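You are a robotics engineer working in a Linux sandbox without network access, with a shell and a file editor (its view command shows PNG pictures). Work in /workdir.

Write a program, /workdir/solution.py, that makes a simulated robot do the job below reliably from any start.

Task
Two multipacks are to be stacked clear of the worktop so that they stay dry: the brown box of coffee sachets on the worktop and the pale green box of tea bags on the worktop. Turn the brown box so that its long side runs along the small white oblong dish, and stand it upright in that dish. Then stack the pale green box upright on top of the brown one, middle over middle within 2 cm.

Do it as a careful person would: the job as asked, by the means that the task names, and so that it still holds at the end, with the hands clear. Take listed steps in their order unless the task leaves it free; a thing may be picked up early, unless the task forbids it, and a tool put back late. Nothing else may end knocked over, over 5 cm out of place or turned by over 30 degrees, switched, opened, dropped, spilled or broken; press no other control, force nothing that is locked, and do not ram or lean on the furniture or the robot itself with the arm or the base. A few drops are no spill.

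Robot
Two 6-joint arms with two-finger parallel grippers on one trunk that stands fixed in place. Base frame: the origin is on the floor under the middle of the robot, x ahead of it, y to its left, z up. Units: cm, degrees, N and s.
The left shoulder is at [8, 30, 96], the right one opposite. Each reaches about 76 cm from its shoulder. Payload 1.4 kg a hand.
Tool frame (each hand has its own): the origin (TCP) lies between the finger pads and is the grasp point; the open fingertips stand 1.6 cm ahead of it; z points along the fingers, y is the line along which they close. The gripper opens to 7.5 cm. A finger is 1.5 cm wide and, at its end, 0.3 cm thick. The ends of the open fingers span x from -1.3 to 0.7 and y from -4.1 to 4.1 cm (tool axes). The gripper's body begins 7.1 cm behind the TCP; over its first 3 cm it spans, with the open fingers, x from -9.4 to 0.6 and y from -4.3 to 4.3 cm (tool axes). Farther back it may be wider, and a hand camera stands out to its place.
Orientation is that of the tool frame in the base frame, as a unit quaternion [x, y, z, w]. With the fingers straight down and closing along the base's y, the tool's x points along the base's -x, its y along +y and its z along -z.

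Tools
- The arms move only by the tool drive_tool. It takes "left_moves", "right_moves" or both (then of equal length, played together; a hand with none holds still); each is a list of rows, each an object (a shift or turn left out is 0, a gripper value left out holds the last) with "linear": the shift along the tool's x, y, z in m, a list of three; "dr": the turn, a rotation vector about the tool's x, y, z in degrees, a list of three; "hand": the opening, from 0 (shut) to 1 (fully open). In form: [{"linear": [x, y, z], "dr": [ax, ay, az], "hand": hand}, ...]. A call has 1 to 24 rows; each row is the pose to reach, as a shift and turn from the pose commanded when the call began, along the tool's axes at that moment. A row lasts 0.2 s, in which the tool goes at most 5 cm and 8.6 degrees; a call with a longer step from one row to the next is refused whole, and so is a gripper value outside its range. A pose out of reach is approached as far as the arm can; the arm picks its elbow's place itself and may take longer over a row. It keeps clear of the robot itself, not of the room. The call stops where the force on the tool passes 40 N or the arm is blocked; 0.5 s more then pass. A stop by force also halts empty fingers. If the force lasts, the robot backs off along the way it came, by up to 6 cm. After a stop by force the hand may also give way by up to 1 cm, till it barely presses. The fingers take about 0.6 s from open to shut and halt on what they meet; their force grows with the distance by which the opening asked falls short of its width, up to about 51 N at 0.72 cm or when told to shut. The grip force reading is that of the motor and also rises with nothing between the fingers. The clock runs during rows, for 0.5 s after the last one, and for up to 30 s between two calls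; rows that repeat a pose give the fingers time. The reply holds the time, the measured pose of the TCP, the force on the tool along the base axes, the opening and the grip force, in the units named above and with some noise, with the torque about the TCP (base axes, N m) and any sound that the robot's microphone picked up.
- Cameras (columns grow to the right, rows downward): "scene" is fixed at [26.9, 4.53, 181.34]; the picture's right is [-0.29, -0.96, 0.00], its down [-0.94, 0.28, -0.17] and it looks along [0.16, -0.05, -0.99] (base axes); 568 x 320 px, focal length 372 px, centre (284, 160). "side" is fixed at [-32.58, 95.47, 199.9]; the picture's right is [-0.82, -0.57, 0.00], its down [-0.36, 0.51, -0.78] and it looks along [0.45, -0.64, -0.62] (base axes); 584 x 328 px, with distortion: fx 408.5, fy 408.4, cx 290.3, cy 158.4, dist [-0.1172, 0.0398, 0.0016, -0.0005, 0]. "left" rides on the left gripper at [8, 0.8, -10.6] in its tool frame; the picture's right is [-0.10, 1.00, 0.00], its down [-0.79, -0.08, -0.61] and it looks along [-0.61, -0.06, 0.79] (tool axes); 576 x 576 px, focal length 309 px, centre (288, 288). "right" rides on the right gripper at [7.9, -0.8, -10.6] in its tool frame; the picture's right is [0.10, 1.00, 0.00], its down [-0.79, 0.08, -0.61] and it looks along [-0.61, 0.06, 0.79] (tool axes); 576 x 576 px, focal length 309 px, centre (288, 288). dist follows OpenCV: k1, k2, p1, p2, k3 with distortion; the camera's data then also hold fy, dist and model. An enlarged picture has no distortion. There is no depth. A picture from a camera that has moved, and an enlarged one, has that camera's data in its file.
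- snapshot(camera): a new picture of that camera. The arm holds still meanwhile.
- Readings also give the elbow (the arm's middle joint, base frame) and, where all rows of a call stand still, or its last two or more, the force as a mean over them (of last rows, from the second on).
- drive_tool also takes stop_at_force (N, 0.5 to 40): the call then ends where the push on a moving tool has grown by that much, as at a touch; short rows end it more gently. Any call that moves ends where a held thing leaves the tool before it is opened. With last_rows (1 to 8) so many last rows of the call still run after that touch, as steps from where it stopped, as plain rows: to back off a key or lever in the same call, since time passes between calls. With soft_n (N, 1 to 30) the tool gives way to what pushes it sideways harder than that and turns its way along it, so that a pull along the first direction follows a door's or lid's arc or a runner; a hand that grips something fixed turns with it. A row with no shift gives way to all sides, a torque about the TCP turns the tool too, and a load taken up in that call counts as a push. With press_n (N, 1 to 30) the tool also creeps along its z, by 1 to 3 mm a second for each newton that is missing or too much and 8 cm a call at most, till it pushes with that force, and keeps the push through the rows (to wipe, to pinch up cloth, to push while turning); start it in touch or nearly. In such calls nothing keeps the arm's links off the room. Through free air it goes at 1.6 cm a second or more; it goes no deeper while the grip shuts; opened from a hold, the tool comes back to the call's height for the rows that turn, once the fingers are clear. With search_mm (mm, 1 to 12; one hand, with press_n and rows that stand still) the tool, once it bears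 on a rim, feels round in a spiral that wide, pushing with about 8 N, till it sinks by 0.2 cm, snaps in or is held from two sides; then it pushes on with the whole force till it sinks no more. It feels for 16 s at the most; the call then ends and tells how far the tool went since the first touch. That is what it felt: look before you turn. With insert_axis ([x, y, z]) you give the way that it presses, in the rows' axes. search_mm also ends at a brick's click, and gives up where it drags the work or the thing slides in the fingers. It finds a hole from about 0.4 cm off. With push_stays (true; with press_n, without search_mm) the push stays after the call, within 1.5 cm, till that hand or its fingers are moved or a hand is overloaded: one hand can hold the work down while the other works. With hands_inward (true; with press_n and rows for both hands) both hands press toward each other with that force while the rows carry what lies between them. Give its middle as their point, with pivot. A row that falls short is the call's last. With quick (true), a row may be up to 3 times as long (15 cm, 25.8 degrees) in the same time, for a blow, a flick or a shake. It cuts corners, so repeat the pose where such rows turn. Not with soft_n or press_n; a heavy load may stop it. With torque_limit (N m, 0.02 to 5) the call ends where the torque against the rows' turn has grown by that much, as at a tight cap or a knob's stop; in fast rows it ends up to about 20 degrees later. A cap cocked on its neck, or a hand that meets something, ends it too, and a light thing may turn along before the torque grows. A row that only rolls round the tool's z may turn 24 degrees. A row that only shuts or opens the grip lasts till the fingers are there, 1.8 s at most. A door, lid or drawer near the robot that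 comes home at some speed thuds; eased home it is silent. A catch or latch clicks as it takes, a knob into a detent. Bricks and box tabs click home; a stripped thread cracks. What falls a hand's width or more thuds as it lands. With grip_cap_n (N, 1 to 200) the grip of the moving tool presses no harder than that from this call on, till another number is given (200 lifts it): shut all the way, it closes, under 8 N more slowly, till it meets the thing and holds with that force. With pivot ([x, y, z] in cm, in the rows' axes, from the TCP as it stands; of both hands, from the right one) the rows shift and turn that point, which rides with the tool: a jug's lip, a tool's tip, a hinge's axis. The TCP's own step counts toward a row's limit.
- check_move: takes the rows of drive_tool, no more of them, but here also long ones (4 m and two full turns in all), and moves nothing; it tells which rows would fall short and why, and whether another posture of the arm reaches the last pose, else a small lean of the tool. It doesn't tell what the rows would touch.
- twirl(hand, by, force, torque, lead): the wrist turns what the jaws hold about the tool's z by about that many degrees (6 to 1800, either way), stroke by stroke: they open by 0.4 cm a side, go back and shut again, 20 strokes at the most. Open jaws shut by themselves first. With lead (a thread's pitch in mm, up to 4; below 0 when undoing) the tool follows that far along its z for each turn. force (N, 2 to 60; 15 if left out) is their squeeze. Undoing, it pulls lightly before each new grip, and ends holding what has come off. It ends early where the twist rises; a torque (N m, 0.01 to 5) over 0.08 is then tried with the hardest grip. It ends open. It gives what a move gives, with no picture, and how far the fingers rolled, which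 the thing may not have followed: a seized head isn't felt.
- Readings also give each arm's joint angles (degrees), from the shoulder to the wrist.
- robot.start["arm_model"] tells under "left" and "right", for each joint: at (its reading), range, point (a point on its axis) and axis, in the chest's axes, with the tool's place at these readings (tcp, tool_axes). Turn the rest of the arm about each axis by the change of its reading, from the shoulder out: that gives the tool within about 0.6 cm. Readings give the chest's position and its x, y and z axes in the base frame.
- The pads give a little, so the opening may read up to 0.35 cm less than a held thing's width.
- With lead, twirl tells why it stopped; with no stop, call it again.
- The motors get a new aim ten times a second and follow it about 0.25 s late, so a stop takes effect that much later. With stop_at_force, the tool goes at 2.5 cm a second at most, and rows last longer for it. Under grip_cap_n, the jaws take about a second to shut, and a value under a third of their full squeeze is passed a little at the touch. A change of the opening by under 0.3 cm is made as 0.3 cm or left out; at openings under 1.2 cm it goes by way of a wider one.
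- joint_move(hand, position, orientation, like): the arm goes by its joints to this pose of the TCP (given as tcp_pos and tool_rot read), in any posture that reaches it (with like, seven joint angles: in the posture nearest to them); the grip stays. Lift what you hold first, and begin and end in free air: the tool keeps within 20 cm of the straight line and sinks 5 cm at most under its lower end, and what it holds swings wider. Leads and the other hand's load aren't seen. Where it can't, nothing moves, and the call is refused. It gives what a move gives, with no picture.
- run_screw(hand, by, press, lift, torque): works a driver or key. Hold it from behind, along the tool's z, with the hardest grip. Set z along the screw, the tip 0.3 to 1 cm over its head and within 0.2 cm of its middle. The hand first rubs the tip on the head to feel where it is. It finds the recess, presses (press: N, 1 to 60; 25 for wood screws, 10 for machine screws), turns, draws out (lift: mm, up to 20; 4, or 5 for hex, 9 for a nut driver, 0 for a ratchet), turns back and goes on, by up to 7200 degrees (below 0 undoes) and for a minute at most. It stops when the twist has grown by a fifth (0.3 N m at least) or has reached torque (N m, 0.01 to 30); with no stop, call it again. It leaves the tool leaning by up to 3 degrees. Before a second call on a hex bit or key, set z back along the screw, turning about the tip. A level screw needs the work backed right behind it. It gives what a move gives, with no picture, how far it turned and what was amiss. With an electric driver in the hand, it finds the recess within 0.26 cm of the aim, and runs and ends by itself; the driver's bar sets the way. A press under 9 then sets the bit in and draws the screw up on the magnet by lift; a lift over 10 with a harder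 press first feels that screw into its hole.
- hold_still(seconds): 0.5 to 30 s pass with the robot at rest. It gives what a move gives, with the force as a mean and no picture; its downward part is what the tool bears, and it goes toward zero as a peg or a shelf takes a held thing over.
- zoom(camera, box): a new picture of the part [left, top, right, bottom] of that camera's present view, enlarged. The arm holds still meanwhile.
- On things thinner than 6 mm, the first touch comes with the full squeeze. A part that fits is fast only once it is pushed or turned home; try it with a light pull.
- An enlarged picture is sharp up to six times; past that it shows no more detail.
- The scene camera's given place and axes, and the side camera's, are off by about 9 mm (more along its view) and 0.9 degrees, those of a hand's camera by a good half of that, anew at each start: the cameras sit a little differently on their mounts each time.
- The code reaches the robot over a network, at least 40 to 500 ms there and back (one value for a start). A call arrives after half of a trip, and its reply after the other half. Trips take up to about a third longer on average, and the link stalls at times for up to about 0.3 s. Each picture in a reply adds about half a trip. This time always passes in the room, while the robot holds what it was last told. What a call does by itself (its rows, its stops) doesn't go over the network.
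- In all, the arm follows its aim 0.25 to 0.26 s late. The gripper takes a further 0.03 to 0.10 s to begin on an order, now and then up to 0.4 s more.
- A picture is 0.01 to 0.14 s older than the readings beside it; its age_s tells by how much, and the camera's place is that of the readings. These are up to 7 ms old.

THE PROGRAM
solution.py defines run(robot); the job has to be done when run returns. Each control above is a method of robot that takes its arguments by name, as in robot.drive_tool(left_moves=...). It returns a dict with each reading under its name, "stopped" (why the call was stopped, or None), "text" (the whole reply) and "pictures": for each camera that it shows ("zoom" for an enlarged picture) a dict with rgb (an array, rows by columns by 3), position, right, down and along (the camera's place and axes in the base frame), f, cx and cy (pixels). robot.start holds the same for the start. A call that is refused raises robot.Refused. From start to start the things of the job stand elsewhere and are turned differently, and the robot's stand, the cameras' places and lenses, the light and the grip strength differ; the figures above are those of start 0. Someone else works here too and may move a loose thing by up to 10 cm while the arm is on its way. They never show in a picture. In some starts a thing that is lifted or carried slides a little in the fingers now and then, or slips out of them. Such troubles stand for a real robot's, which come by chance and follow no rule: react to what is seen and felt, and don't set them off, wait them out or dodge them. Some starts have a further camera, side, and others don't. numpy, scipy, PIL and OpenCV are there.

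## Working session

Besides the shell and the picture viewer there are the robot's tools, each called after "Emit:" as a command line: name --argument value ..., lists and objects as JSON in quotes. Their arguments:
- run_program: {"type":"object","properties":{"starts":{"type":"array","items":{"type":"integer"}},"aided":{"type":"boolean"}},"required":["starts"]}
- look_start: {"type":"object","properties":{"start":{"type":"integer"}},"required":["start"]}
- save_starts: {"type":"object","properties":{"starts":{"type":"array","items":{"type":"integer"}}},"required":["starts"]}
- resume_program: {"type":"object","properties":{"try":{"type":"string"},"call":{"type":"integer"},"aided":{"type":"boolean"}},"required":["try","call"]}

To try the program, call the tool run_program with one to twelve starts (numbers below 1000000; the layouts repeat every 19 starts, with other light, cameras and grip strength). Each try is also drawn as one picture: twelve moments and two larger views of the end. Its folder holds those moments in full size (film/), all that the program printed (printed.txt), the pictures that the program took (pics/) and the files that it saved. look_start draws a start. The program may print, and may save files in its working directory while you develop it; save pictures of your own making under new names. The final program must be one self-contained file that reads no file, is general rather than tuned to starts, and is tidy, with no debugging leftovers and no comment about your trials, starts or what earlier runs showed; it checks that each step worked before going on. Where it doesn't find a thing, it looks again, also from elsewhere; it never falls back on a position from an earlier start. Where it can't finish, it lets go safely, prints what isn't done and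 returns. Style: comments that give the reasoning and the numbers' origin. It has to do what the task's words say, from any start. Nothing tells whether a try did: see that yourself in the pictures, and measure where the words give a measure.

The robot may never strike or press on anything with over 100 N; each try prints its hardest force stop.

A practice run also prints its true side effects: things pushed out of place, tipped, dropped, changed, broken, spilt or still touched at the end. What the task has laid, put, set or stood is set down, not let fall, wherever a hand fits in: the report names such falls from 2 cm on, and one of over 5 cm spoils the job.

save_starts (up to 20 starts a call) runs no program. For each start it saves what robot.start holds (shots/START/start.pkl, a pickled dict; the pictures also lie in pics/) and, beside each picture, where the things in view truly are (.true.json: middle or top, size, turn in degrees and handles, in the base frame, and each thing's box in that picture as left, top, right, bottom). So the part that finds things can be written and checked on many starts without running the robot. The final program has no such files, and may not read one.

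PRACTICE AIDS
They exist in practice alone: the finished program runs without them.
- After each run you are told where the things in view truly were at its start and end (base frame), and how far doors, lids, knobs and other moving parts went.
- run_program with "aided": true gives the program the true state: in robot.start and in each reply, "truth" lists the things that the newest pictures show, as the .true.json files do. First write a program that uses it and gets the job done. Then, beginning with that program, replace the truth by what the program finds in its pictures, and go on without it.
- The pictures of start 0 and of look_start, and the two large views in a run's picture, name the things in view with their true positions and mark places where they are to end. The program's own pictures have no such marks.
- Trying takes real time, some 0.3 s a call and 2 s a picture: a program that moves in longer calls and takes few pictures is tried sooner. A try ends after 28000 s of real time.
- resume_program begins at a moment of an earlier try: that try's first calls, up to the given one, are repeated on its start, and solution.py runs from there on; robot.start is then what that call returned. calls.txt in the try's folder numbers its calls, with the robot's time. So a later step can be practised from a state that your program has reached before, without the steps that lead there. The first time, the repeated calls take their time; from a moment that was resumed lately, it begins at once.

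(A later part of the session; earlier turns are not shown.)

Emit:
run_program --starts '[0]' --aided true

```text
start 0: the program ran to its end; ended at 136 s after 132 calls; force stops 0; side effects: none; picture: runs/006_start0/film.png
truly, at the start (base frame, cm): instant coffee box middle [52.6, -13.2, 87.1], turned -135.0 degrees; soap dish top [36.0, -7.8, 80.4], turned -142.0 degrees; lotus tea box middle [49.1, 12.7, 86.5], turned -135.0 degrees; hob plug middle [52.9, 44.4, 80.0], turned -45.0 degrees; kettle plug middle [52.9, 44.4, 100.0], turned -45.0 degrees; soap dish middle [36.0, -7.8, 80.8], turned -142.0 degrees; kettle cord middle [62.9, 31.4, 83.9]; first ring key middle [59.0, -18.0, 80.6], slid to -0.0 (shut 0.0, open 0.2); hob minus key middle [67.5, -26.5, 80.6], slid to -0.0 (shut 0.0, open 0.2); hob cord middle [40.0, 13.7, 50.6]; kettle switch middle [74.4, -6.9, 84.4], turned to 0.0 degrees (shut 0.0, open 14.0)
truly, at the end (base frame, cm): instant coffee box middle [36.4, -7.3, 86.9], turned -142.0 degrees; soap dish top [36.0, -7.8, 80.4], turned -142.0 degrees; lotus tea box middle [36.6, -7.1, 99.9], turned -145.0 degrees; kettle plug middle [52.9, 44.4, 100.0], turned -45.0 degrees; soap dish middle [36.0, -7.8, 80.8], turned -142.0 degrees; first ring key middle [59.0, -18.0, 80.6], slid to -0.0 (shut 0.0, open 0.2); hob plug middle [52.9, 44.4, 80.0], turned -45.0 degrees; kettle cord middle [62.9, 31.4, 83.9]; hob minus key middle [67.5, -26.5, 80.6], slid to -0.0 (shut 0.0, open 0.2)
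truly, parts that move: first ring key slides from 0 (shut) to 2 (open) mm: -0 at the start, -0 to -0 on the way, -0 at the end; hob minus key slides from 0 (shut) to 2 (open) mm: -0 at the start, -0 to -0 on the way, -0 at the end; kettle switch turns from 0 (shut) to 14 (open) degrees: 0 at the start, 0 to 0 on the way, 0 at the end; hob power key slides from 0 (shut) to 2 (open) mm: -0 at the start, -0 to -0 on the way, -0 at the end; kettle lid turns from 0 (shut) to 82 (open) degrees: -0 at the start, -0 to -0 on the way, -0 at the end; hob plus key slides from 0 (shut) to 2 (open) mm: -0 at the start, -0 to -0 on the way, -0 at the end
Done.
t=135 calls=132
```

```bash
cd /workdir/runs/006_start0; cat trace.txt | cut -c1-150; du -sh .
```

```text
     #1 l go 19.4/60 miss [-0.  -0.1 -0.1]/1.0 w7.50 m22
     #2 r go 19.5/60 miss [ 0.1  0.  -0.1]/1.0 w7.50 m22
#2 t=9 survey
  L0 #5 7.9s b:lrs4.2 g:lrs3.9 d:lrs2.9 g[-0.1 -0.2 -0. ] -0 b[-0.2 -0.2 -0.2] 0 d[-0.1 -0.3 -0.2] 0
     #6 l go 17.7/41 miss [-0.2  0.2  0.3]/0.8 w7.50 m23
#6 t=20 pick brown right True tilt 50 [35.9 -8.1 80.2] 38
     #7 r go 15.3/14 miss [0.1 0.1 0.9]/1.3 w7.50 m58
  L1 #9 0.2s b:lr3.1  g:r2.4   d:l1.2   g[-0.1 -0.1 -0. ] 1 b[-0.2 -0.2 -0.1] 0 d[-0.2 -0.2 -0.1] -0
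     #10 r go 1.1/1 miss [-0.  -0.1 -0.2]/0.3 w7.50 m58
  L2 #12 0.3s b:lr3.3  g:r2.1   d:l1.1   g[-0.1 -0.1  0. ] 1 b[-0.2 -0.2 -0. ] 0 d[-0.2 -0.2 -0.1] -0
     #13 r go 2.4/0 miss [-0.4  0.1 -0.5]/1.0 w7.50 m58
     #14 r go 0.7/1 miss [-0.1  0.  -0.1]/0.3 w7.50 m59
  L3 #15 0.1s b:r1.4   g:r2.3   d:0.2    g[-0.2 -0.1 -0. ] 0 b[-0.2 -0.2 -0. ] -0 d[-0.2 -0.2 -0.1] -0
     #16 r go 2.6/1 miss [0.1 0.  0.2]/0.3 w7.50 m60
  L4 #17 0.1s b:r1.0   g:r2.3   d:0.0    g[-0.2  0.   0. ] 0 b[-0.2 -0.3 -0. ] -0 d[-0.2 -0.2 -0.1] -0
     #18 r go 2.5/1 miss [ 0.1 -0.1  0. ]/0.3 w7.50 m62
  L5 #19 0.1s b:r1.2   g:r2.3   d:0.0    g[-0.2 -0.   0. ] 0 b[-0.2 -0.3 -0.1] -0 d[-0.2 -0.2 -0.1] -0
     #20 r go 2.5/0 miss [0. 0. 0.]/0.3 w7.50 m63
  L6 #21 0.1s b:r1.0   g:r2.0   d:0.0    g[-0.2 -0.1  0.1] 1 b[-0.2 -0.3 -0.1] -0 d[-0.2 -0.2 -0.1] -0
     #23 r go 1.2/0 miss [-0.  -0.  -1.1]/0.3 w4.40 m63
     #24 r go 1.4/0 miss [-0.7 -0.2 -1.2]/2.8 w4.40 m63
     #25 r go 3.2/3 miss [-0.  -0.2 -0.3]/1.0 w4.40 m63
     #26 r go 0.3/1 miss [ 0.1 -0.   0.2]/0.4 w4.40 m63
#26 t=40 carry
  L7 #28 0.2s b:lr2.6  g:r2.3   d:l1.0   g[-0.2 -0.   0.1] 0 d[-0.2 -0.3 -0. ] -0 b[-0.1 -0.2 -0.2] -1
     #29 r go 10.9/4 miss [ 0.  -0.2  0. ]/1.1 w4.40 m45
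     #30 r go 0.2/1 miss [-0.1  0.1 -0. ]/0.4 w4.40 m44
  L8 #32 0.2s b:lr3.0  g:r1.3   d:l1.2   g[-0.2  0.   0.1] -0 d[-0.2 -0.3 -0. ] -0 b[-0.2 -0.2 -0. ] -0 L1/2
     #33 r go 6.9/3 miss [ 0.3 -0.   0.1]/1.0 w4.40 m35
     #34 r go 0.3/1 miss [-0.  -0.1 -0.1]/0.3 w4.40 m35
#34 t=47 set_down
  L9 #37 0.3s b:lr3.1  g:r0.3   d:ls1.1  g[-0.2  0.   0.1] -0 d[-0.2 -0.3 -0. ] -0 b[-0.1 -0.3 -0. ] 0
     #38 r go 1.7/1 miss [0.1 0.  0.5]/0.5 w4.40 m33
     #39 r go 0.5/0 miss [-0.   0.1 -0. ]/0.1 w4.40 m33
  L10 #42 0.3s b:lr3.4  g:0.2    d:lrs1.3 g[-0.2  0.   0.1] -0 d[-0.2 -0.3 -0. ] -0 b[-0.3 -0.3 -0.1] -0
#42 t=50 touch_down
     #43 r go 0.4/1 miss [-0.1  0.   0.1]/0.5 w4.40 m33
     #44 r go 0.4/0 miss [-0.  0. -0.]/0.4 w4.40 m33
     #45 r go 0.4/0 miss [ 0.  0. -0.]/0.3 w4.40 m32
     #46 r go 0.4/0 miss [-0.1  0.  -0. ]/0.3 w4.40 m31
     #47 r go 0.4/0 miss [0.1 0.1 0.2]/0.6 w4.40 m31
     #48 r go 0.4/1 miss [0.3 0.2 0.4]/1.2 w4.40 m31
     #49 r go 0.6/1 miss [0.3 0.3 0.4]/1.3 w4.40 m31
     #50 r go 0.6/1 miss [0.3 0.2 0.4]/1.2 w4.40 m31
  L11 #53 0.3s b:lr2.5  g:0.2    d:lrs1.4 g[-0.2  0.   0.1] -0 d[-0.2 -0.3 -0. ] -0 b[-0.3 -0.3 -0. ] -1 L1/2
   -> True
#53 t=59 release
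     #55 r go 10.0/0 miss [ 0.1  0.  -0.3]/0.4 w7.50 m29
  L12 #58 0.3s b:lr3.2  g:r1.3   d:lrs1.9 g[-0.2 -0.   0.1] 0 d[-0.2 -0.3  0. ] -0 b[-0.2 -0.3  0. ] 0
#58 t=65 survey
     #59 l go 18.9/42 miss [ 0.4 -0.2 -0.6]/1.3 w7.50 m19
     #60 r go 18.1/17 miss [-0.1 -0.1  0.1]/0.4 w7.50 m21
  L13 #63 0.3s b:lr3.9  g:lrs3.2 d:lrs2.0 g[ 0.  -0.2  0.1] -0 d[-0.  -0.3 -0.1] -0 b[-0.  -0.3 -0.2] 0
     #64 l go 12.7/28 miss [0.  0.2 0.3]/1.1 w7.50 m29
#64 t=75 pick green right True tilt 45 [36.4 -7.6 93.2] 37
     #65 r go 34.9/8 miss [-0.3 -0.2  0.3]/0.8 w7.50 m50
  L14 #67 0.2s b:l1.7   g:r1.8   d:l0.7   g[-0.  -0.2  0.1] -0 d[ 0.  -0.2  0. ] -0 b[-0.  -0.4 -0.1] 0
     #68 r go 0.7/3 miss [ 0.3  0.1 -0.1]/0.5 w7.50 m52
     #69 r go 0.3/1 miss [ 0.1 -0.  -0.4]/0.5 w7.50 m53
     #70 r go 0.4/0 miss [-0.2 -0.1 -0.5]/0.7 w7.50 m53
     #71 r go 0.5/1 miss [-0.1  0.1 -0. ]/0.5 w7.50 m52
  L15 #73 0.2s b:l1.6   g:r1.8   d:l0.7   g[-0.1 -0.2  0.1] -0 d[ 0.  -0.2  0.1] -0 b[-0.  -0.4 -0.1] -0
     #74 r go 2.4/1 miss [-0.2 -0.   1.2]/1.3 w7.50 m52
     #75 r go 1.2/1 miss [0.1 0.2 0.1]/0.4 w7.50 m51
  L16 #76 0.1s b:0.0    g:r1.6   d:0.0    g[-0.  -0.2  0.1] -0 d[ 0.  -0.2  0.1] -0 b[-0.  -0.4 -0.1] -0
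     #77 r go 2.5/1 miss [-0.2 -0.1 -0.2]/0.3 w7.50 m47
     #78 r go 0.3/0 miss [0.1 0.2 0.1]/0.3 w7.50 m46
  L17 #79 0.1s b:0.0    g:r1.1   d:0.0    g[-0.  -0.2  0.1] -0 d[ 0.  -0.2  0.1] -0 b[-0.  -0.4 -0.1] -0
     #80 r go 2.5/0 miss [ 0.  -0.1 -0. ]/0.3 w7.50 m42
  L18 #81 0.1s b:0.0    g:r1.1   d:0.0    g[-0.  -0.2  0.1] -0 d[ 0.  -0.2  0.1] -0 b[-0.  -0.4 -0.1] -0
     #82 r go 2.6/0 miss [ 0.  -0.1  0.1]/0.2 w7.50 m36
  L19 #83 0.1s b:0.0    g:r1.3   d:0.0    g[-0.  -0.2  0.1] -0 d[ 0.  -0.2  0.1] -0 b[-0.  -0.4 -0.1] -0
     #85 r go 1.2/0 miss [-0.1 -0.2 -1.1]/0.7 w4.42 m35
     #86 r go 1.4/1 miss [-0.4 -0.5 -1. ]/2.5 w4.42 m33
     #87 r go 3.1/3 miss [ 0.  -0.2 -1.2]/1.4 w4.42 m30
     #88 r go 1.2/1 miss [-0.   0.   0.1]/0.3 w4.42 m30
#88 t=100 carry
  L20 #90 0.2s b:l1.7   g:r1.2   d:l0.7   d[ 0.  -0.2  0.1] -0 b[-0.  -0.4 -0. ] -0 g[0.  0.1 0.2] -1
     #91 r go 19.5/5 miss [-0.3 -0.3  0.1]/1.1 w4.42 m54
     #92 r go 0.4/1 miss [-0.4 -0.4  0.2]/0.4 w4.42 m53
     #93 r go 0.6/0 miss [ 0.  -0.   0.2]/0.2 w4.42 m53
  L21 #95 0.2s b:l1.7   g:lr2.6  d:l0.7   d[ 0.1 -0.3  0.1] -0 b[-0.  -0.3 -0. ] -0 g[-0.4  0.2  0.2] -1 L1/2
     #96 r go 9.4/3 miss [ 0.4  0.3 -0.2]/0.1 w4.42 m52
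     #97 r go 0.5/0 miss [ 0.1 -0.   0.1]/0.2 w4.42 m51
#97 t=110 set_down
  L22 #100 0.3s b:l1.7   g:lrs3.3 d:ls1.1  d[ 0.  -0.3  0.1] -0 b[ 0.  -0.3  0. ] -0 g[-0.2  0.   0.2] 0
     #101 r go 1.7/2 miss [-0.3 -0.2 -0. ]/0.6 w4.42 m53
     #102 r go 0.3/1 miss [-0.1 -0.1  0.1]/0.5 w4.42 m54
  L23 #105 0.3s b:l1.7   g:lrs3.3 d:ls1.1  d[ 0.  -0.2  0.1] -0 b[-0.  -0.3 -0. ] -0 g[-0.2 -0.2  0.2] 1
     #106 r go 0.4/2 miss [ 0.1 -0.   0.2]/0.3 w4.42 m54
  L24 #109 0.3s b:l1.7   g:lrs3.3 d:ls1.2  d[ 0.  -0.2  0.1] -0 b[ 0.  -0.3 -0. ] -1 g[-0.1 -0.2  0.2] 1
     #110 r go 0.3/1 miss [ 0.   0.1 -0. ]/0.4 w4.42 m55
  L25 #113 0.3s b:l1.5   g:lrs3.4 d:ls1.1  d[ 0.  -0.2  0.1] -1 b[ 0.  -0.3 -0. ] -1 g[-0.1 -0.3  0.1] 1
#113 t=117 touch_down
     #114 r go 0.4/1 miss [-0.1  0.1 -0.1]/0.5 w4.42 m55
     #115 r go 0.4/0 miss [-0.  0.  0.]/0.3 w4.42 m56
     #116 r go 0.4/0 miss [ 0.1  0.1 -0.1]/0.2 w4.42 m58
     #117 r go 0.4/0 miss [0.1 0.1 0.4]/0.5 w4.42 m58
     #118 r go 0.4/0 miss [0.1 0.1 0.4]/0.9 w4.42 m59
     #119 r go 0.4/1 miss [0.1 0.1 0.4]/1.0 w4.42 m59
  L26 #122 0.3s b:l1.4   g:lrs3.3 d:ls1.0  d[ 0.  -0.3  0.1] -1 b[ 0.  -0.3  0. ] -1 g[-0.1 -0.3  0.1] 1 L1/2
   -> True
#122 t=123 release
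     #124 r go 10.0/0 miss [ 0.2  0.1 -0.7]/0.2 w7.50 m41
  L27 #127 0.3s b:l1.4   g:lrs4.5 d:ls1.3  d[ 0.1 -0.2  0.1] -0 b[ 0.  -0.3  0. ] -2 g[-0.1 -0.2  0.1] 0
#127 t=129 survey
     #128 l go 12.7/28 miss [-0.3 -0.4 -0.1]/0.9 w7.50 m20
     #129 r go 14.6/16 miss [-0.1 -0.1  0.4]/0.4 w7.50 m20
  L28 #132 0.3s b:lr3.2  g:lrs4.1 d:lrs1.9 d[ 0.2 -0.5  0. ] -0 b[ 0.2 -0.4 -0. ] -1 g[ 0.1 -0.4 -0.1] -0
34M	.
```

Emit:
run_program --starts '[1,2,3,4,5,6,7,8,9,10,11,12]' --aided true

```text
start 1: the program ran to its end; ended at 215 s after 210 calls; force stops 0; side effects: none; picture: runs/007_start1/film.png
truly, at the start (base frame, cm): instant coffee box middle [52.6, -13.2, 87.1], turned -135.0 degrees; soap dish top [34.4, -4.9, 80.4], turned 104.0 degrees; lotus tea box middle [51.7, 5.6, 86.5], turned -135.0 degrees; hob plug middle [52.9, 44.4, 80.0], turned -45.0 degrees; kettle plug middle [52.9, 44.4, 100.0], turned -45.0 degrees; kettle cord middle [62.9, 31.4, 83.9]; soap dish middle [34.4, -4.9, 80.8], turned 104.0 degrees; hob cord middle [40.0, 13.7, 50.6]; kettle switch middle [74.4, -6.9, 84.4], turned to 0.0 degrees (shut 0.0, open 14.0); kettle base middle [75.8, 4.1, 81.7], turned -97.0 degrees
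truly, at the end (base frame, cm): instant coffee box middle [34.7, -4.6, 86.9], turned -76.0 degrees; soap dish top [34.4, -4.9, 80.4], turned 104.0 degrees; lotus tea box middle [34.6, -4.6, 99.9], turned 104.0 degrees; kettle plug middle [52.9, 44.4, 100.0], turned -45.0 degrees; soap dish middle [34.4, -4.9, 80.8], turned 104.0 degrees; first ring key middle [59.0, -18.0, 80.6], slid to -0.0 (shut 0.0, open 0.2); kettle cord middle [62.9, 31.4, 83.9]; hob minus key middle [67.5, -26.5, 80.6], slid to -0.0 (shut 0.0, open 0.2); kettle lid middle [75.8, 3.6, 103.9], turned to -0.0 degrees (shut 0.0, open 82.0); hob power key middle [71.8, -30.8, 80.6], slid to -0.0 (shut 0.0, open 0.2)
truly, parts that move: kettle switch turns from 0 (shut) to 14 (open) degrees: 0 at the start, 0 to 0 on the way, 0 at the end; first ring key slides from 0 (shut) to 2 (open) mm: -0 at the start, -0 to -0 on the way, -0 at the end; hob minus key slides from 0 (shut) to 2 (open) mm: -0 at the start, -0 to -0 on the way, -0 at the end; hob power key slides from 0 (shut) to 2 (open) mm: -0 at the start, -0 to -0 on the way, -0 at the end; kettle lid turns from 0 (shut) to 82 (open) degrees: -0 at the start, -0 to -0 on the way, -0 at the end; hob plus key slides from 0 (shut) to 2 (open) mm: -0 at the start, -0 to -0 on the way, -0 at the end
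Done.
t=214 calls=210

start 2: the program ran to its end; ended at 216 s after 220 calls; force stops 0; side effects: none; picture: runs/007_start2/film.png
truly, at the start (base frame, cm): instant coffee box middle [52.6, -13.2, 87.1], turned -135.0 degrees; soap dish top [35.4, -3.5, 80.4], turned -3.0 degrees; lotus tea box middle [44.5, 8.2, 86.5], turned -135.0 degrees; hob plug middle [52.9, 44.4, 80.0], turned -45.0 degrees; kettle plug middle [52.9, 44.4, 100.0], turned -45.0 degrees; kettle cord middle [62.9, 31.4, 83.9]; soap dish middle [35.4, -3.5, 80.8], turned -3.0 degrees; hob minus key middle [67.5, -26.5, 80.6], slid to -0.0 (shut 0.0, open 0.2); hob cord middle [40.0, 13.7, 50.6]; kettle switch middle [74.4, -6.9, 84.4], turned to 0.0 degrees (shut 0.0, open 14.0); kettle base middle [75.8, 4.1, 81.7], turned -97.0 degrees
truly, at the end (base frame, cm): instant coffee box middle [33.8, -3.2, 86.9], turned 174.0 degrees; soap dish top [33.9, -3.4, 80.4], turned -8.0 degrees; lotus tea box middle [33.9, -3.0, 99.9], turned -10.0 degrees; kettle plug middle [52.9, 44.4, 100.0], turned -45.0 degrees; soap dish middle [33.9, -3.4, 80.8], turned -8.0 degrees; first ring key middle [59.0, -18.0, 80.6], slid to -0.0 (shut 0.0, open 0.2); kettle cord middle [62.9, 31.4, 83.9]; hob plug middle [52.9, 44.4, 80.0], turned -45.0 degrees; hob minus key middle [67.5, -26.5, 80.6], slid to -0.0 (shut 0.0, open 0.2); hob power key middle [71.8, -30.8, 80.6], slid to -0.0 (shut 0.0, open 0.2)
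truly, parts that move: hob minus key slides from 0 (shut) to 2 (open) mm: -0 at the start, -0 to -0 on the way, -0 at the end; kettle switch turns from 0 (shut) to 14 (open) degrees: 0 at the start, 0 to 0 on the way, 0 at the end; first ring key slides from 0 (shut) to 2 (open) mm: -0 at the start, -0 to -0 on the way, -0 at the end; hob power key slides from 0 (shut) to 2 (open) mm: -0 at the start, -0 to -0 on the way, -0 at the end; kettle lid turns from 0 (shut) to 82 (open) degrees: -0 at the start, -0 to -0 on the way, -0 at the end
Starting over: the green box is not where it was.
Starting over: the brown box is not seen in the hand.
Done.
t=215 calls=220

start 3: the program ran to its end; ended at 172 s after 167 calls; force stops 0; side effects: none; picture: runs/007_start3/film.png
truly, at the start (base frame, cm): instant coffee box middle [63.2, -9.6, 87.1], turned -135.0 degrees; soap dish top [48.7, -8.0, 80.4], turned -14.0 degrees; lotus tea box middle [56.6, 11.5, 86.5], turned -135.0 degrees; soap dish middle [48.7, -8.0, 80.8], turned -14.0 degrees; hob plug middle [63.5, 47.9, 80.0], turned -45.0 degrees; kettle plug middle [63.5, 47.9, 100.0], turned -45.0 degrees; first ring key middle [69.7, -14.5, 80.6], slid to -0.0 (shut 0.0, open 0.2); kettle cord middle [73.5, 35.0, 83.9]; hob minus key middle [78.1, -23.0, 80.6], slid to -0.0 (shut 0.0, open 0.2); hob cord middle [50.6, 17.2, 50.6]; hob power key middle [82.4, -27.2, 80.6], slid to -0.0 (shut 0.0, open 0.2)
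truly, at the end (base frame, cm): instant coffee box middle [48.7, -8.4, 86.9], turned 165.0 degrees; soap dish top [48.7, -8.0, 80.4], turned -14.0 degrees; lotus tea box middle [49.0, -8.6, 99.9], turned 166.0 degrees; soap dish middle [48.7, -8.0, 80.8], turned -14.0 degrees; kettle plug middle [63.5, 47.9, 100.0], turned -45.0 degrees
truly, parts that move: first ring key slides from 0 (shut) to 2 (open) mm: -0 at the start, -0 to -0 on the way, -0 at the end; hob minus key slides from 0 (shut) to 2 (open) mm: -0 at the start, -0 to -0 on the way, -0 at the end; hob power key slides from 0 (shut) to 2 (open) mm: -0 at the start, -0 to -0 on the way, -0 at the end; kettle switch turns from 0 (shut) to 14 (open) degrees: 0 at the start, 0 to 0 on the way, 0 at the end; kettle lid turns from 0 (shut) to 82 (open) degrees: -0 at the start, -0 to -0 on the way, -0 at the end; hob plus key slides from 0 (shut) to 2 (open) mm: -0 at the start, -0 to -0 on the way, -0 at the end
Starting over: the place for the green box is not where it was.
Done.
t=171 calls=167

start 4: the program ran to its end; ended at 196 s after 120 calls; force stops 0; side effects: none; picture: runs/007_start4/film.png
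truly, at the start (base frame, cm): instant coffee box middle [59.7, -13.2, 87.1], turned -135.0 degrees; soap dish top [52.3, -0.9, 80.4], turned -30.0 degrees; lotus tea box middle [57.1, 10.3, 86.5], turned -135.0 degrees; hob plug middle [60.0, 44.4, 80.0], turned -45.0 degrees; kettle plug middle [60.0, 44.4, 100.0], turned -45.0 degrees; kettle cord middle [70.0, 31.4, 83.9]; soap dish middle [52.3, -0.9, 80.8], turned -30.0 degrees; hob minus key middle [74.6, -26.5, 80.6], slid to -0.0 (shut 0.0, open 0.2); hob cord middle [47.1, 13.7, 50.6]
truly, at the end (base frame, cm): instant coffee box middle [59.7, -13.2, 87.1], turned -135.0 degrees; soap dish top [52.3, -0.9, 80.4], turned -30.0 degrees; lotus tea box middle [57.2, 10.3, 86.5], turned 164.0 degrees; kettle plug middle [60.0, 44.4, 100.0], turned -45.0 degrees; soap dish middle [52.3, -0.9, 80.8], turned -30.0 degrees; hob plug middle [60.0, 44.4, 80.0], turned -45.0 degrees; kettle cord middle [70.0, 31.4, 83.9]; glass kettle middle [82.5, 0.7, 92.9], turned -97.0 degrees; first ring key middle [66.1, -18.0, 80.6], slid to -0.0 (shut 0.0, open 0.2); kettle base middle [82.9, 4.1, 81.7], turned -97.0 degrees; kettle lid middle [82.9, 3.6, 103.9], turned to -0.0 degrees (shut 0.0, open 82.0); kettle switch middle [81.5, -6.9, 84.4], turned to 0.0 degrees (shut 0.0, open 14.0); hob cord middle [47.1, 13.7, 50.6]
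truly, parts that move: hob minus key slides from 0 (shut) to 2 (open) mm: -0 at the start, -0 to -0 on the way, -0 at the end; first ring key slides from 0 (shut) to 2 (open) mm: -0 at the start, -0 to -0 on the way, -0 at the end; kettle lid turns from 0 (shut) to 82 (open) degrees: -0 at the start, -0 to -0 on the way, -0 at the end; kettle switch turns from 0 (shut) to 14 (open) degrees: 0 at the start, 0 to 0 on the way, 0 at the end; hob power key slides from 0 (shut) to 2 (open) mm: -0 at the start, -0 to -0 on the way, -0 at the end
Starting over: the green box is not where it was.
Starting over: the green box is not where it was.
Starting over: the green box is not where it was.
Starting over: the green box is not where it was.
Not done: no free way for the left hand.
t=195 calls=120

start 5: the program ran to its end; ended at 329 s after 245 calls; force stops 0; side effects: none; picture: runs/007_start5/film.png
truly, at the start (base frame, cm): instant coffee box middle [63.2, -9.6, 87.1], turned -135.0 degrees; soap dish top [57.3, 4.2, 80.4], turned 128.0 degrees; lotus tea box middle [69.4, 19.3, 86.5], turned -135.0 degrees; hob plug middle [63.5, 47.9, 80.0], turned -45.0 degrees; kettle plug middle [63.5, 47.9, 100.0], turned -45.0 degrees; soap dish middle [57.3, 4.2, 80.8], turned 128.0 degrees; kettle cord middle [73.5, 35.0, 83.9]; hob cord middle [50.6, 17.2, 50.6]
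truly, at the end (base frame, cm): instant coffee box middle [57.5, 4.1, 86.9], turned 128.0 degrees; soap dish top [57.4, 4.2, 80.4], turned 128.0 degrees; lotus tea box middle [57.8, 3.9, 99.9], turned 129.0 degrees; kettle plug middle [63.5, 47.9, 100.0], turned -45.0 degrees; soap dish middle [57.4, 4.2, 80.8], turned 128.0 degrees; hob plug middle [63.5, 47.9, 80.0], turned -45.0 degrees; first ring key middle [69.7, -14.5, 80.6], slid to -0.0 (shut 0.0, open 0.2); kettle cord middle [73.5, 35.0, 83.9]
truly, parts that move: first ring key slides from 0 (shut) to 2 (open) mm: -0 at the start, -0 to -0 on the way, -0 at the end; kettle lid turns from 0 (shut) to 82 (open) degrees: -0 at the start, -0 to -0 on the way, -0 at the end; kettle switch turns from 0 (shut) to 14 (open) degrees: 0 at the start, 0 to 0 on the way, 0 at the end; hob minus key slides from 0 (shut) to 2 (open) mm: -0 at the start, -0 to -0 on the way, -0 at the end; hob power key slides from 0 (shut) to 2 (open) mm: -0 at the start, -0 to -0 on the way, -0 at the end; hob plus key slides from 0 (shut) to 2 (open) mm: -0 at the start, -0 to -0 on the way, -0 at the end; first grease filter flap turns from 0 (shut) to 75 (open) degrees: 0.2 at the start, 0.2 to 0.2 on the way, 0.2 at the end
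Done.
t=327 calls=245

start 6: the program ran to its end; ended at 156 s after 124 calls; force stops 0; side effects: none; picture: runs/007_start6/film.png
truly, at the start (base frame, cm): instant coffee box middle [56.1, -16.7, 87.1], turned -135.0 degrees; lotus tea box middle [57.7, 18.4, 86.5], turned -135.0 degrees; kettle plug middle [56.4, 40.9, 100.0], turned -45.0 degrees; first ring key middle [62.6, -21.6, 80.6], slid to -0.0 (shut 0.0, open 0.2); soap dish middle [40.5, -4.2, 80.8], turned 171.0 degrees; kettle cord middle [66.5, 27.9, 83.9]; hob cord middle [43.6, 10.2, 50.6]; kettle switch middle [78.0, -10.5, 84.4], turned to 0.0 degrees (shut 0.0, open 14.0)
truly, at the end (base frame, cm): instant coffee box middle [40.6, -4.0, 86.9], turned 171.0 degrees; soap dish top [40.5, -4.2, 80.4], turned 171.0 degrees; lotus tea box middle [40.8, -3.9, 99.9], turned 170.0 degrees; kettle plug middle [56.4, 40.9, 100.0], turned -45.0 degrees; soap dish middle [40.5, -4.2, 80.8], turned 171.0 degrees; first ring key middle [62.6, -21.6, 80.6], slid to -0.0 (shut 0.0, open 0.2); hob plug middle [56.4, 40.9, 80.0], turned -45.0 degrees; kettle cord middle [66.5, 27.9, 83.9]; hob minus key middle [71.1, -30.1, 80.6], slid to -0.0 (shut 0.0, open 0.2)
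truly, parts that move: first ring key slides from 0 (shut) to 2 (open) mm: -0 at the start, -0 to -0 on the way, -0 at the end; kettle switch turns from 0 (shut) to 14 (open) degrees: 0 at the start, 0 to 0 on the way, 0 at the end; hob minus key slides from 0 (shut) to 2 (open) mm: -0 at the start, -0 to -0 on the way, -0 at the end; kettle lid turns from 0 (shut) to 82 (open) degrees: -0 at the start, -0 to -0 on the way, -0 at the end; hob power key slides from 0 (shut) to 2 (open) mm: -0 at the start, -0 to -0 on the way, -0 at the end
Done.
t=155 calls=124

start 7: the program ran to its end; ended at 362 s after 264 calls; force stops 0; side effects: none; picture: runs/007_start7/film.png
truly, at the start (base frame, cm): instant coffee box middle [56.1, -16.7, 87.1], turned -135.0 degrees; soap dish top [40.0, -1.6, 80.4], turned 52.0 degrees; lotus tea box middle [50.8, 9.3, 86.5], turned -135.0 degrees; kettle plug middle [56.4, 40.9, 100.0], turned -45.0 degrees; first ring key middle [62.6, -21.6, 80.6], slid to -0.0 (shut 0.0, open 0.2); kettle cord middle [66.5, 27.9, 83.9]; soap dish middle [40.0, -1.6, 80.8], turned 52.0 degrees; kettle switch middle [78.0, -10.5, 84.4], turned to 0.0 degrees (shut 0.0, open 14.0); hob cord middle [43.6, 10.2, 50.6]
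truly, at the end (base frame, cm): instant coffee box middle [40.2, -1.2, 86.9], turned -128.0 degrees; soap dish top [40.0, -1.6, 80.4], turned 52.0 degrees; lotus tea box middle [50.9, 9.3, 86.5], turned -105.0 degrees; soap dish middle [40.0, -1.6, 80.8], turned 52.0 degrees; first ring key middle [62.6, -21.6, 80.6], slid to -0.0 (shut 0.0, open 0.2); glass kettle middle [78.9, -2.8, 92.9], turned -97.0 degrees; kettle lid middle [79.3, 0.0, 103.9], turned to -0.0 degrees (shut 0.0, open 82.0); kettle switch middle [78.0, -10.5, 84.4], turned to 0.0 degrees (shut 0.0, open 14.0); kettle base middle [79.3, 0.6, 81.7], turned -97.0 degrees; kettle plug middle [56.4, 40.9, 100.0], turned -45.0 degrees; kettle cord middle [66.5, 27.9, 83.9]; hob plug middle [56.4, 40.9, 80.0], turned -45.0 degrees
truly, parts that move: first ring key slides from 0 (shut) to 2 (open) mm: -0 at the start, -0 to -0 on the way, -0 at the end; kettle switch turns from 0 (shut) to 14 (open) degrees: 0 at the start, 0 to 0 on the way, 0 at the end; hob minus key slides from 0 (shut) to 2 (open) mm: -0 at the start, -0 to -0 on the way, -0 at the end; kettle lid turns from 0 (shut) to 82 (open) degrees: -0 at the start, -0 to -0 on the way, -0 at the end
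Starting over: the green box is not where it was.
Starting over: the green box is not where it was.
Starting over: the green box is not where it was.
Starting over: the green box is not where it was.
Starting over: the green box is not where it was.
Starting over: the green box is not where it was.
Starting over: the green box is not where it was.
Starting over: the green box is not where it was.
Not done.
t=362 calls=264

start 8: the program ran to its end; ended at 270 s after 220 calls; force stops 0; side effects: none; picture: runs/007_start8/film.png
truly, at the start (base frame, cm): instant coffee box middle [63.2, -16.7, 87.1], turned -135.0 degrees; soap dish top [50.6, -8.4, 80.4], turned -101.0 degrees; lotus tea box middle [54.4, 5.4, 86.5], turned -135.0 degrees; soap dish middle [50.6, -8.4, 80.8], turned -101.0 degrees; hob plug middle [63.5, 40.9, 80.0], turned -45.0 degrees; kettle plug middle [63.5, 40.9, 100.0], turned -45.0 degrees; first ring key middle [69.7, -21.6, 80.6], slid to -0.0 (shut 0.0, open 0.2); kettle cord middle [73.5, 27.9, 83.9]; hob cord middle [50.6, 10.2, 50.6]
truly, at the end (base frame, cm): instant coffee box middle [50.6, -8.2, 86.9], turned -101.0 degrees; soap dish top [50.6, -8.4, 80.4], turned -101.0 degrees; lotus tea box middle [50.8, -8.4, 99.9], turned -103.0 degrees; kettle plug middle [63.5, 40.9, 100.0], turned -45.0 degrees; soap dish middle [50.6, -8.4, 80.8], turned -101.0 degrees; hob plug middle [63.5, 40.9, 80.0], turned -45.0 degrees; first ring key middle [69.7, -21.6, 80.6], slid to -0.0 (shut 0.0, open 0.2); kettle cord middle [73.5, 27.9, 83.9]
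truly, parts that move: first ring key slides from 0 (shut) to 2 (open) mm: -0 at the start, -0 to -0 on the way, -0 at the end; kettle lid turns from 0 (shut) to 82 (open) degrees: -0 at the start, -0 to -0 on the way, -0 at the end; kettle switch turns from 0 (shut) to 14 (open) degrees: 0 at the start, 0 to 0 on the way, 0 at the end; hob minus key slides from 0 (shut) to 2 (open) mm: -0 at the start, -0 to -0 on the way, -0 at the end
Starting over: the green box is not where it was.
Done.
t=269 calls=220

start 9: the program ran to its end; ended at 212 s after 186 calls; force stops 0; side effects: none; picture: runs/007_start9/film.png
truly, at the start (base frame, cm): instant coffee box middle [59.7, -6.1, 87.1], turned -135.0 degrees; soap dish top [48.6, 3.7, 80.4], turned 89.0 degrees; lotus tea box middle [58.6, 14.6, 86.5], turned -135.0 degrees; soap dish middle [48.6, 3.7, 80.8], turned 89.0 degrees; hob plug middle [60.0, 51.5, 80.0], turned -45.0 degrees; kettle plug middle [60.0, 51.5, 100.0], turned -45.0 degrees; kettle cord middle [70.0, 38.5, 83.9]; hob minus key middle [74.6, -19.4, 80.6], slid to -0.0 (shut 0.0, open 0.2); hob cord middle [47.1, 20.8, 50.6]; hob power key middle [78.8, -23.7, 80.6], slid to -0.0 (shut 0.0, open 0.2)
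truly, at the end (base frame, cm): instant coffee box middle [48.7, 3.7, 86.9], turned -92.0 degrees; soap dish top [48.7, 3.7, 80.4], turned 89.0 degrees; lotus tea box middle [48.9, 3.4, 99.9], turned 102.0 degrees; kettle plug middle [60.0, 51.5, 100.0], turned -45.0 degrees; soap dish middle [48.7, 3.7, 80.8], turned 89.0 degrees; first ring key middle [66.1, -11.0, 80.6], slid to -0.0 (shut 0.0, open 0.2); kettle cord middle [70.0, 38.5, 83.9]; hob plug middle [60.0, 51.5, 80.0], turned -45.0 degrees
truly, parts that move: hob minus key slides from 0 (shut) to 2 (open) mm: -0 at the start, -0 to -0 on the way, -0 at the end; hob power key slides from 0 (shut) to 2 (open) mm: -0 at the start, -0 to -0 on the way, -0 at the end; first ring key slides from 0 (shut) to 2 (open) mm: -0 at the start, -0 to -0 on the way, -0 at the end; kettle switch turns from 0 (shut) to 14 (open) degrees: 0 at the start, 0 to 0 on the way, 0 at the end; kettle lid turns from 0 (shut) to 82 (open) degrees: -0 at the start, -0 to -0 on the way, -0 at the end; hob plus key slides from 0 (shut) to 2 (open) mm: -0 at the start, -0 to -0 on the way, -0 at the end; first grease filter flap turns from 0 (shut) to 75 (open) degrees: 0.2 at the start, 0.2 to 0.2 on the way, 0.2 at the end
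Done.
t=211 calls=186

start 10: the program ran to its end; ended at 171 s after 123 calls; force stops 0; side effects: none; picture: runs/007_start10/film.png
truly, at the start (base frame, cm): instant coffee box middle [56.1, -9.6, 87.1], turned -135.0 degrees; soap dish top [36.9, -3.0, 80.4], turned -121.0 degrees; lotus tea box middle [61.0, 18.8, 86.5], turned -135.0 degrees; hob plug middle [56.4, 47.9, 80.0], turned -45.0 degrees; kettle plug middle [56.4, 47.9, 100.0], turned -45.0 degrees; kettle cord middle [66.5, 35.0, 83.9]; soap dish middle [36.9, -3.0, 80.8], turned -121.0 degrees; first ring key middle [62.6, -14.5, 80.6], slid to -0.0 (shut 0.0, open 0.2); hob minus key middle [71.1, -23.0, 80.6], slid to -0.0 (shut 0.0, open 0.2); hob cord middle [43.6, 17.2, 50.6]
truly, at the end (base frame, cm): instant coffee box middle [37.1, -2.7, 86.9], turned -122.0 degrees; soap dish top [36.9, -3.0, 80.4], turned -121.0 degrees; lotus tea box middle [37.3, -2.6, 99.9], turned 88.0 degrees; kettle plug middle [56.4, 47.9, 100.0], turned -45.0 degrees; soap dish middle [36.9, -3.0, 80.8], turned -121.0 degrees; first ring key middle [62.6, -14.5, 80.6], slid to -0.0 (shut 0.0, open 0.2); kettle cord middle [66.5, 35.0, 83.9]; hob plug middle [56.4, 47.9, 80.0], turned -45.0 degrees; hob minus key middle [71.1, -23.0, 80.6], slid to -0.0 (shut 0.0, open 0.2)
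truly, parts that move: first ring key slides from 0 (shut) to 2 (open) mm: -0 at the start, -0 to -0 on the way, -0 at the end; hob minus key slides from 0 (shut) to 2 (open) mm: -0 at the start, -0 to -0 on the way, -0 at the end; hob power key slides from 0 (shut) to 2 (open) mm: -0 at the start, -0 to -0 on the way, -0 at the end; kettle switch turns from 0 (shut) to 14 (open) degrees: 0 at the start, 0 to 0 on the way, 0 at the end; kettle lid turns from 0 (shut) to 82 (open) degrees: -0 at the start, -0 to -0 on the way, -0 at the end
Done.
t=169 calls=123

start 11: the program ran to its end; ended at 154 s after 153 calls; force stops 0; side effects: none; picture: runs/007_start11/film.png
truly, at the start (base frame, cm): instant coffee box middle [56.1, -9.6, 87.1], turned -135.0 degrees; soap dish top [39.0, -3.8, 80.4], turned 21.0 degrees; lotus tea box middle [54.9, 20.4, 86.5], turned -135.0 degrees; hob plug middle [56.4, 47.9, 80.0], turned -45.0 degrees; kettle plug middle [56.4, 47.9, 100.0], turned -45.0 degrees; soap dish middle [39.0, -3.8, 80.8], turned 21.0 degrees; kettle cord middle [66.5, 35.0, 83.9]; hob cord middle [43.6, 17.2, 50.6]
truly, at the end (base frame, cm): instant coffee box middle [39.8, -3.4, 86.9], turned -160.0 degrees; soap dish top [39.0, -3.8, 80.4], turned 21.0 degrees; lotus tea box middle [39.5, -2.9, 99.9], turned -166.0 degrees; kettle plug middle [56.4, 47.9, 100.0], turned -45.0 degrees; soap dish middle [39.0, -3.8, 80.8], turned 21.0 degrees; first ring key middle [62.6, -14.5, 80.6], slid to -0.0 (shut 0.0, open 0.2); kettle cord middle [66.5, 35.0, 83.9]; hob plug middle [56.4, 47.9, 80.0], turned -45.0 degrees; hob minus key middle [71.1, -23.0, 80.6], slid to -0.0 (shut 0.0, open 0.2)
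truly, parts that move: first ring key slides from 0 (shut) to 2 (open) mm: -0 at the start, -0 to -0 on the way, -0 at the end; hob minus key slides from 0 (shut) to 2 (open) mm: -0 at the start, -0 to -0 on the way, -0 at the end; kettle lid turns from 0 (shut) to 82 (open) degrees: -0 at the start, -0 to -0 on the way, -0 at the end; hob power key slides from 0 (shut) to 2 (open) mm: -0 at the start, -0 to -0 on the way, -0 at the end; kettle switch turns from 0 (shut) to 14 (open) degrees: 0 at the start, 0 to 0 on the way, 0 at the end; hob plus key slides from 0 (shut) to 2 (open) mm: -0 at the start, -0 to -0 on the way, -0 at the end
Starting over: the green box is not where it was.
Done.
t=154 calls=153

start 12: the program ran to its end; ended at 201 s after 195 calls; force stops 0; side effects: none; picture: runs/007_start12/film.png
truly, at the start (base frame, cm): instant coffee box middle [52.6, -13.2, 87.1], turned -135.0 degrees; soap dish top [39.4, -0.4, 80.4], turned -114.0 degrees; lotus tea box middle [47.0, 11.7, 86.5], turned -135.0 degrees; hob plug middle [52.9, 44.4, 80.0], turned -45.0 degrees; kettle plug middle [52.9, 44.4, 100.0], turned -45.0 degrees; kettle cord middle [62.9, 31.4, 83.9]; hob minus key middle [67.5, -26.5, 80.6], slid to -0.0 (shut 0.0, open 0.2); soap dish middle [39.4, -0.4, 80.8], turned -114.0 degrees; hob cord middle [40.0, 13.7, 50.6]; kettle switch middle [74.4, -6.9, 84.4], turned to 0.0 degrees (shut 0.0, open 14.0); kettle base middle [75.8, 4.1, 81.7], turned -97.0 degrees
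truly, at the end (base frame, cm): instant coffee box middle [40.1, -0.2, 86.9], turned -114.0 degrees; soap dish top [39.4, -0.3, 80.4], turned -114.0 degrees; lotus tea box middle [40.1, -0.2, 99.9], turned -115.0 degrees; kettle plug middle [52.9, 44.4, 100.0], turned -45.0 degrees; soap dish middle [39.4, -0.3, 80.8], turned -114.0 degrees; first ring key middle [59.0, -18.0, 80.6], slid to -0.0 (shut 0.0, open 0.2); kettle cord middle [62.9, 31.4, 83.9]; hob plug middle [52.9, 44.4, 80.0], turned -45.0 degrees; hob minus key middle [67.5, -26.5, 80.6], slid to -0.0 (shut 0.0, open 0.2)
truly, parts that move: hob minus key slides from 0 (shut) to 2 (open) mm: -0 at the start, -0 to -0 on the way, -0 at the end; kettle switch turns from 0 (shut) to 14 (open) degrees: 0 at the start, 0 to 0 on the way, 0 at the end; first ring key slides from 0 (shut) to 2 (open) mm: -0 at the start, -0 to -0 on the way, -0 at the end; hob power key slides from 0 (shut) to 2 (open) mm: -0 at the start, -0 to -0 on the way, -0 at the end; kettle lid turns from 0 (shut) to 82 (open) degrees: -0 at the start, -0 to -0 on the way, -0 at the end; hob plus key slides from 0 (shut) to 2 (open) mm: -0 at the start, -0 to -0 on the way, -0 at the end
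Done.
t=200 calls=195
```

```bash
cd /workdir; ls; ls dev runs | head -80; wc -l dev/*.py; cat dev/build.sh
```

```text
dev
pics
runs
shots
solution.py
start0
tabs.py
dev:
build.sh
final.py
kin.py
mont.py
old_p3.txt
old_p4.txt
p1_geom.py
p2_plan.py
p3_vision.py
p4_eyes.py
p5_job.py
t_cam.py
t_eyes.py
t_faces.py
t_faces2.py
t_levels.py
t_log.py
t_plan.py
t_show.py
t_stats.py
tri.py
vis.py
x_aided.py
x_log.py

runs:
003_start0
004_start0
004_start7
005_start1
005_start2
005_start5
005_start6
006_start0
007_start1
007_start10
007_start11
007_start12
007_start2
007_start3
007_start4
007_start5
007_start6
007_start7
007_start8
007_start9
  1355 dev/final.py
    43 dev/kin.py
    13 dev/mont.py
   209 dev/p1_geom.py
   283 dev/p2_plan.py
   399 dev/p3_vision.py
   209 dev/p4_eyes.py
   255 dev/p5_job.py
    22 dev/t_cam.py
    30 dev/t_eyes.py
    39 dev/t_faces.py
    21 dev/t_faces2.py
    11 dev/t_levels.py
     9 dev/t_log.py
    24 dev/t_plan.py
    10 dev/t_show.py
    41 dev/t_stats.py
    15 dev/tri.py
    18 dev/vis.py
    89 dev/x_aided.py
    60 dev/x_log.py
  3155 total
cd /workdir/dev; cat p1_geom.py p2_plan.py p3_vision.py p4_eyes.py p5_job.py > final.py
if [ "$1" = final ]; then cp final.py ../solution.py; else cat final.py x_log.py > ../solution.py; fi
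python3 -c "import ast;ast.parse(open('/workdir/solution.py').read())"; wc -l ../solution.py
```

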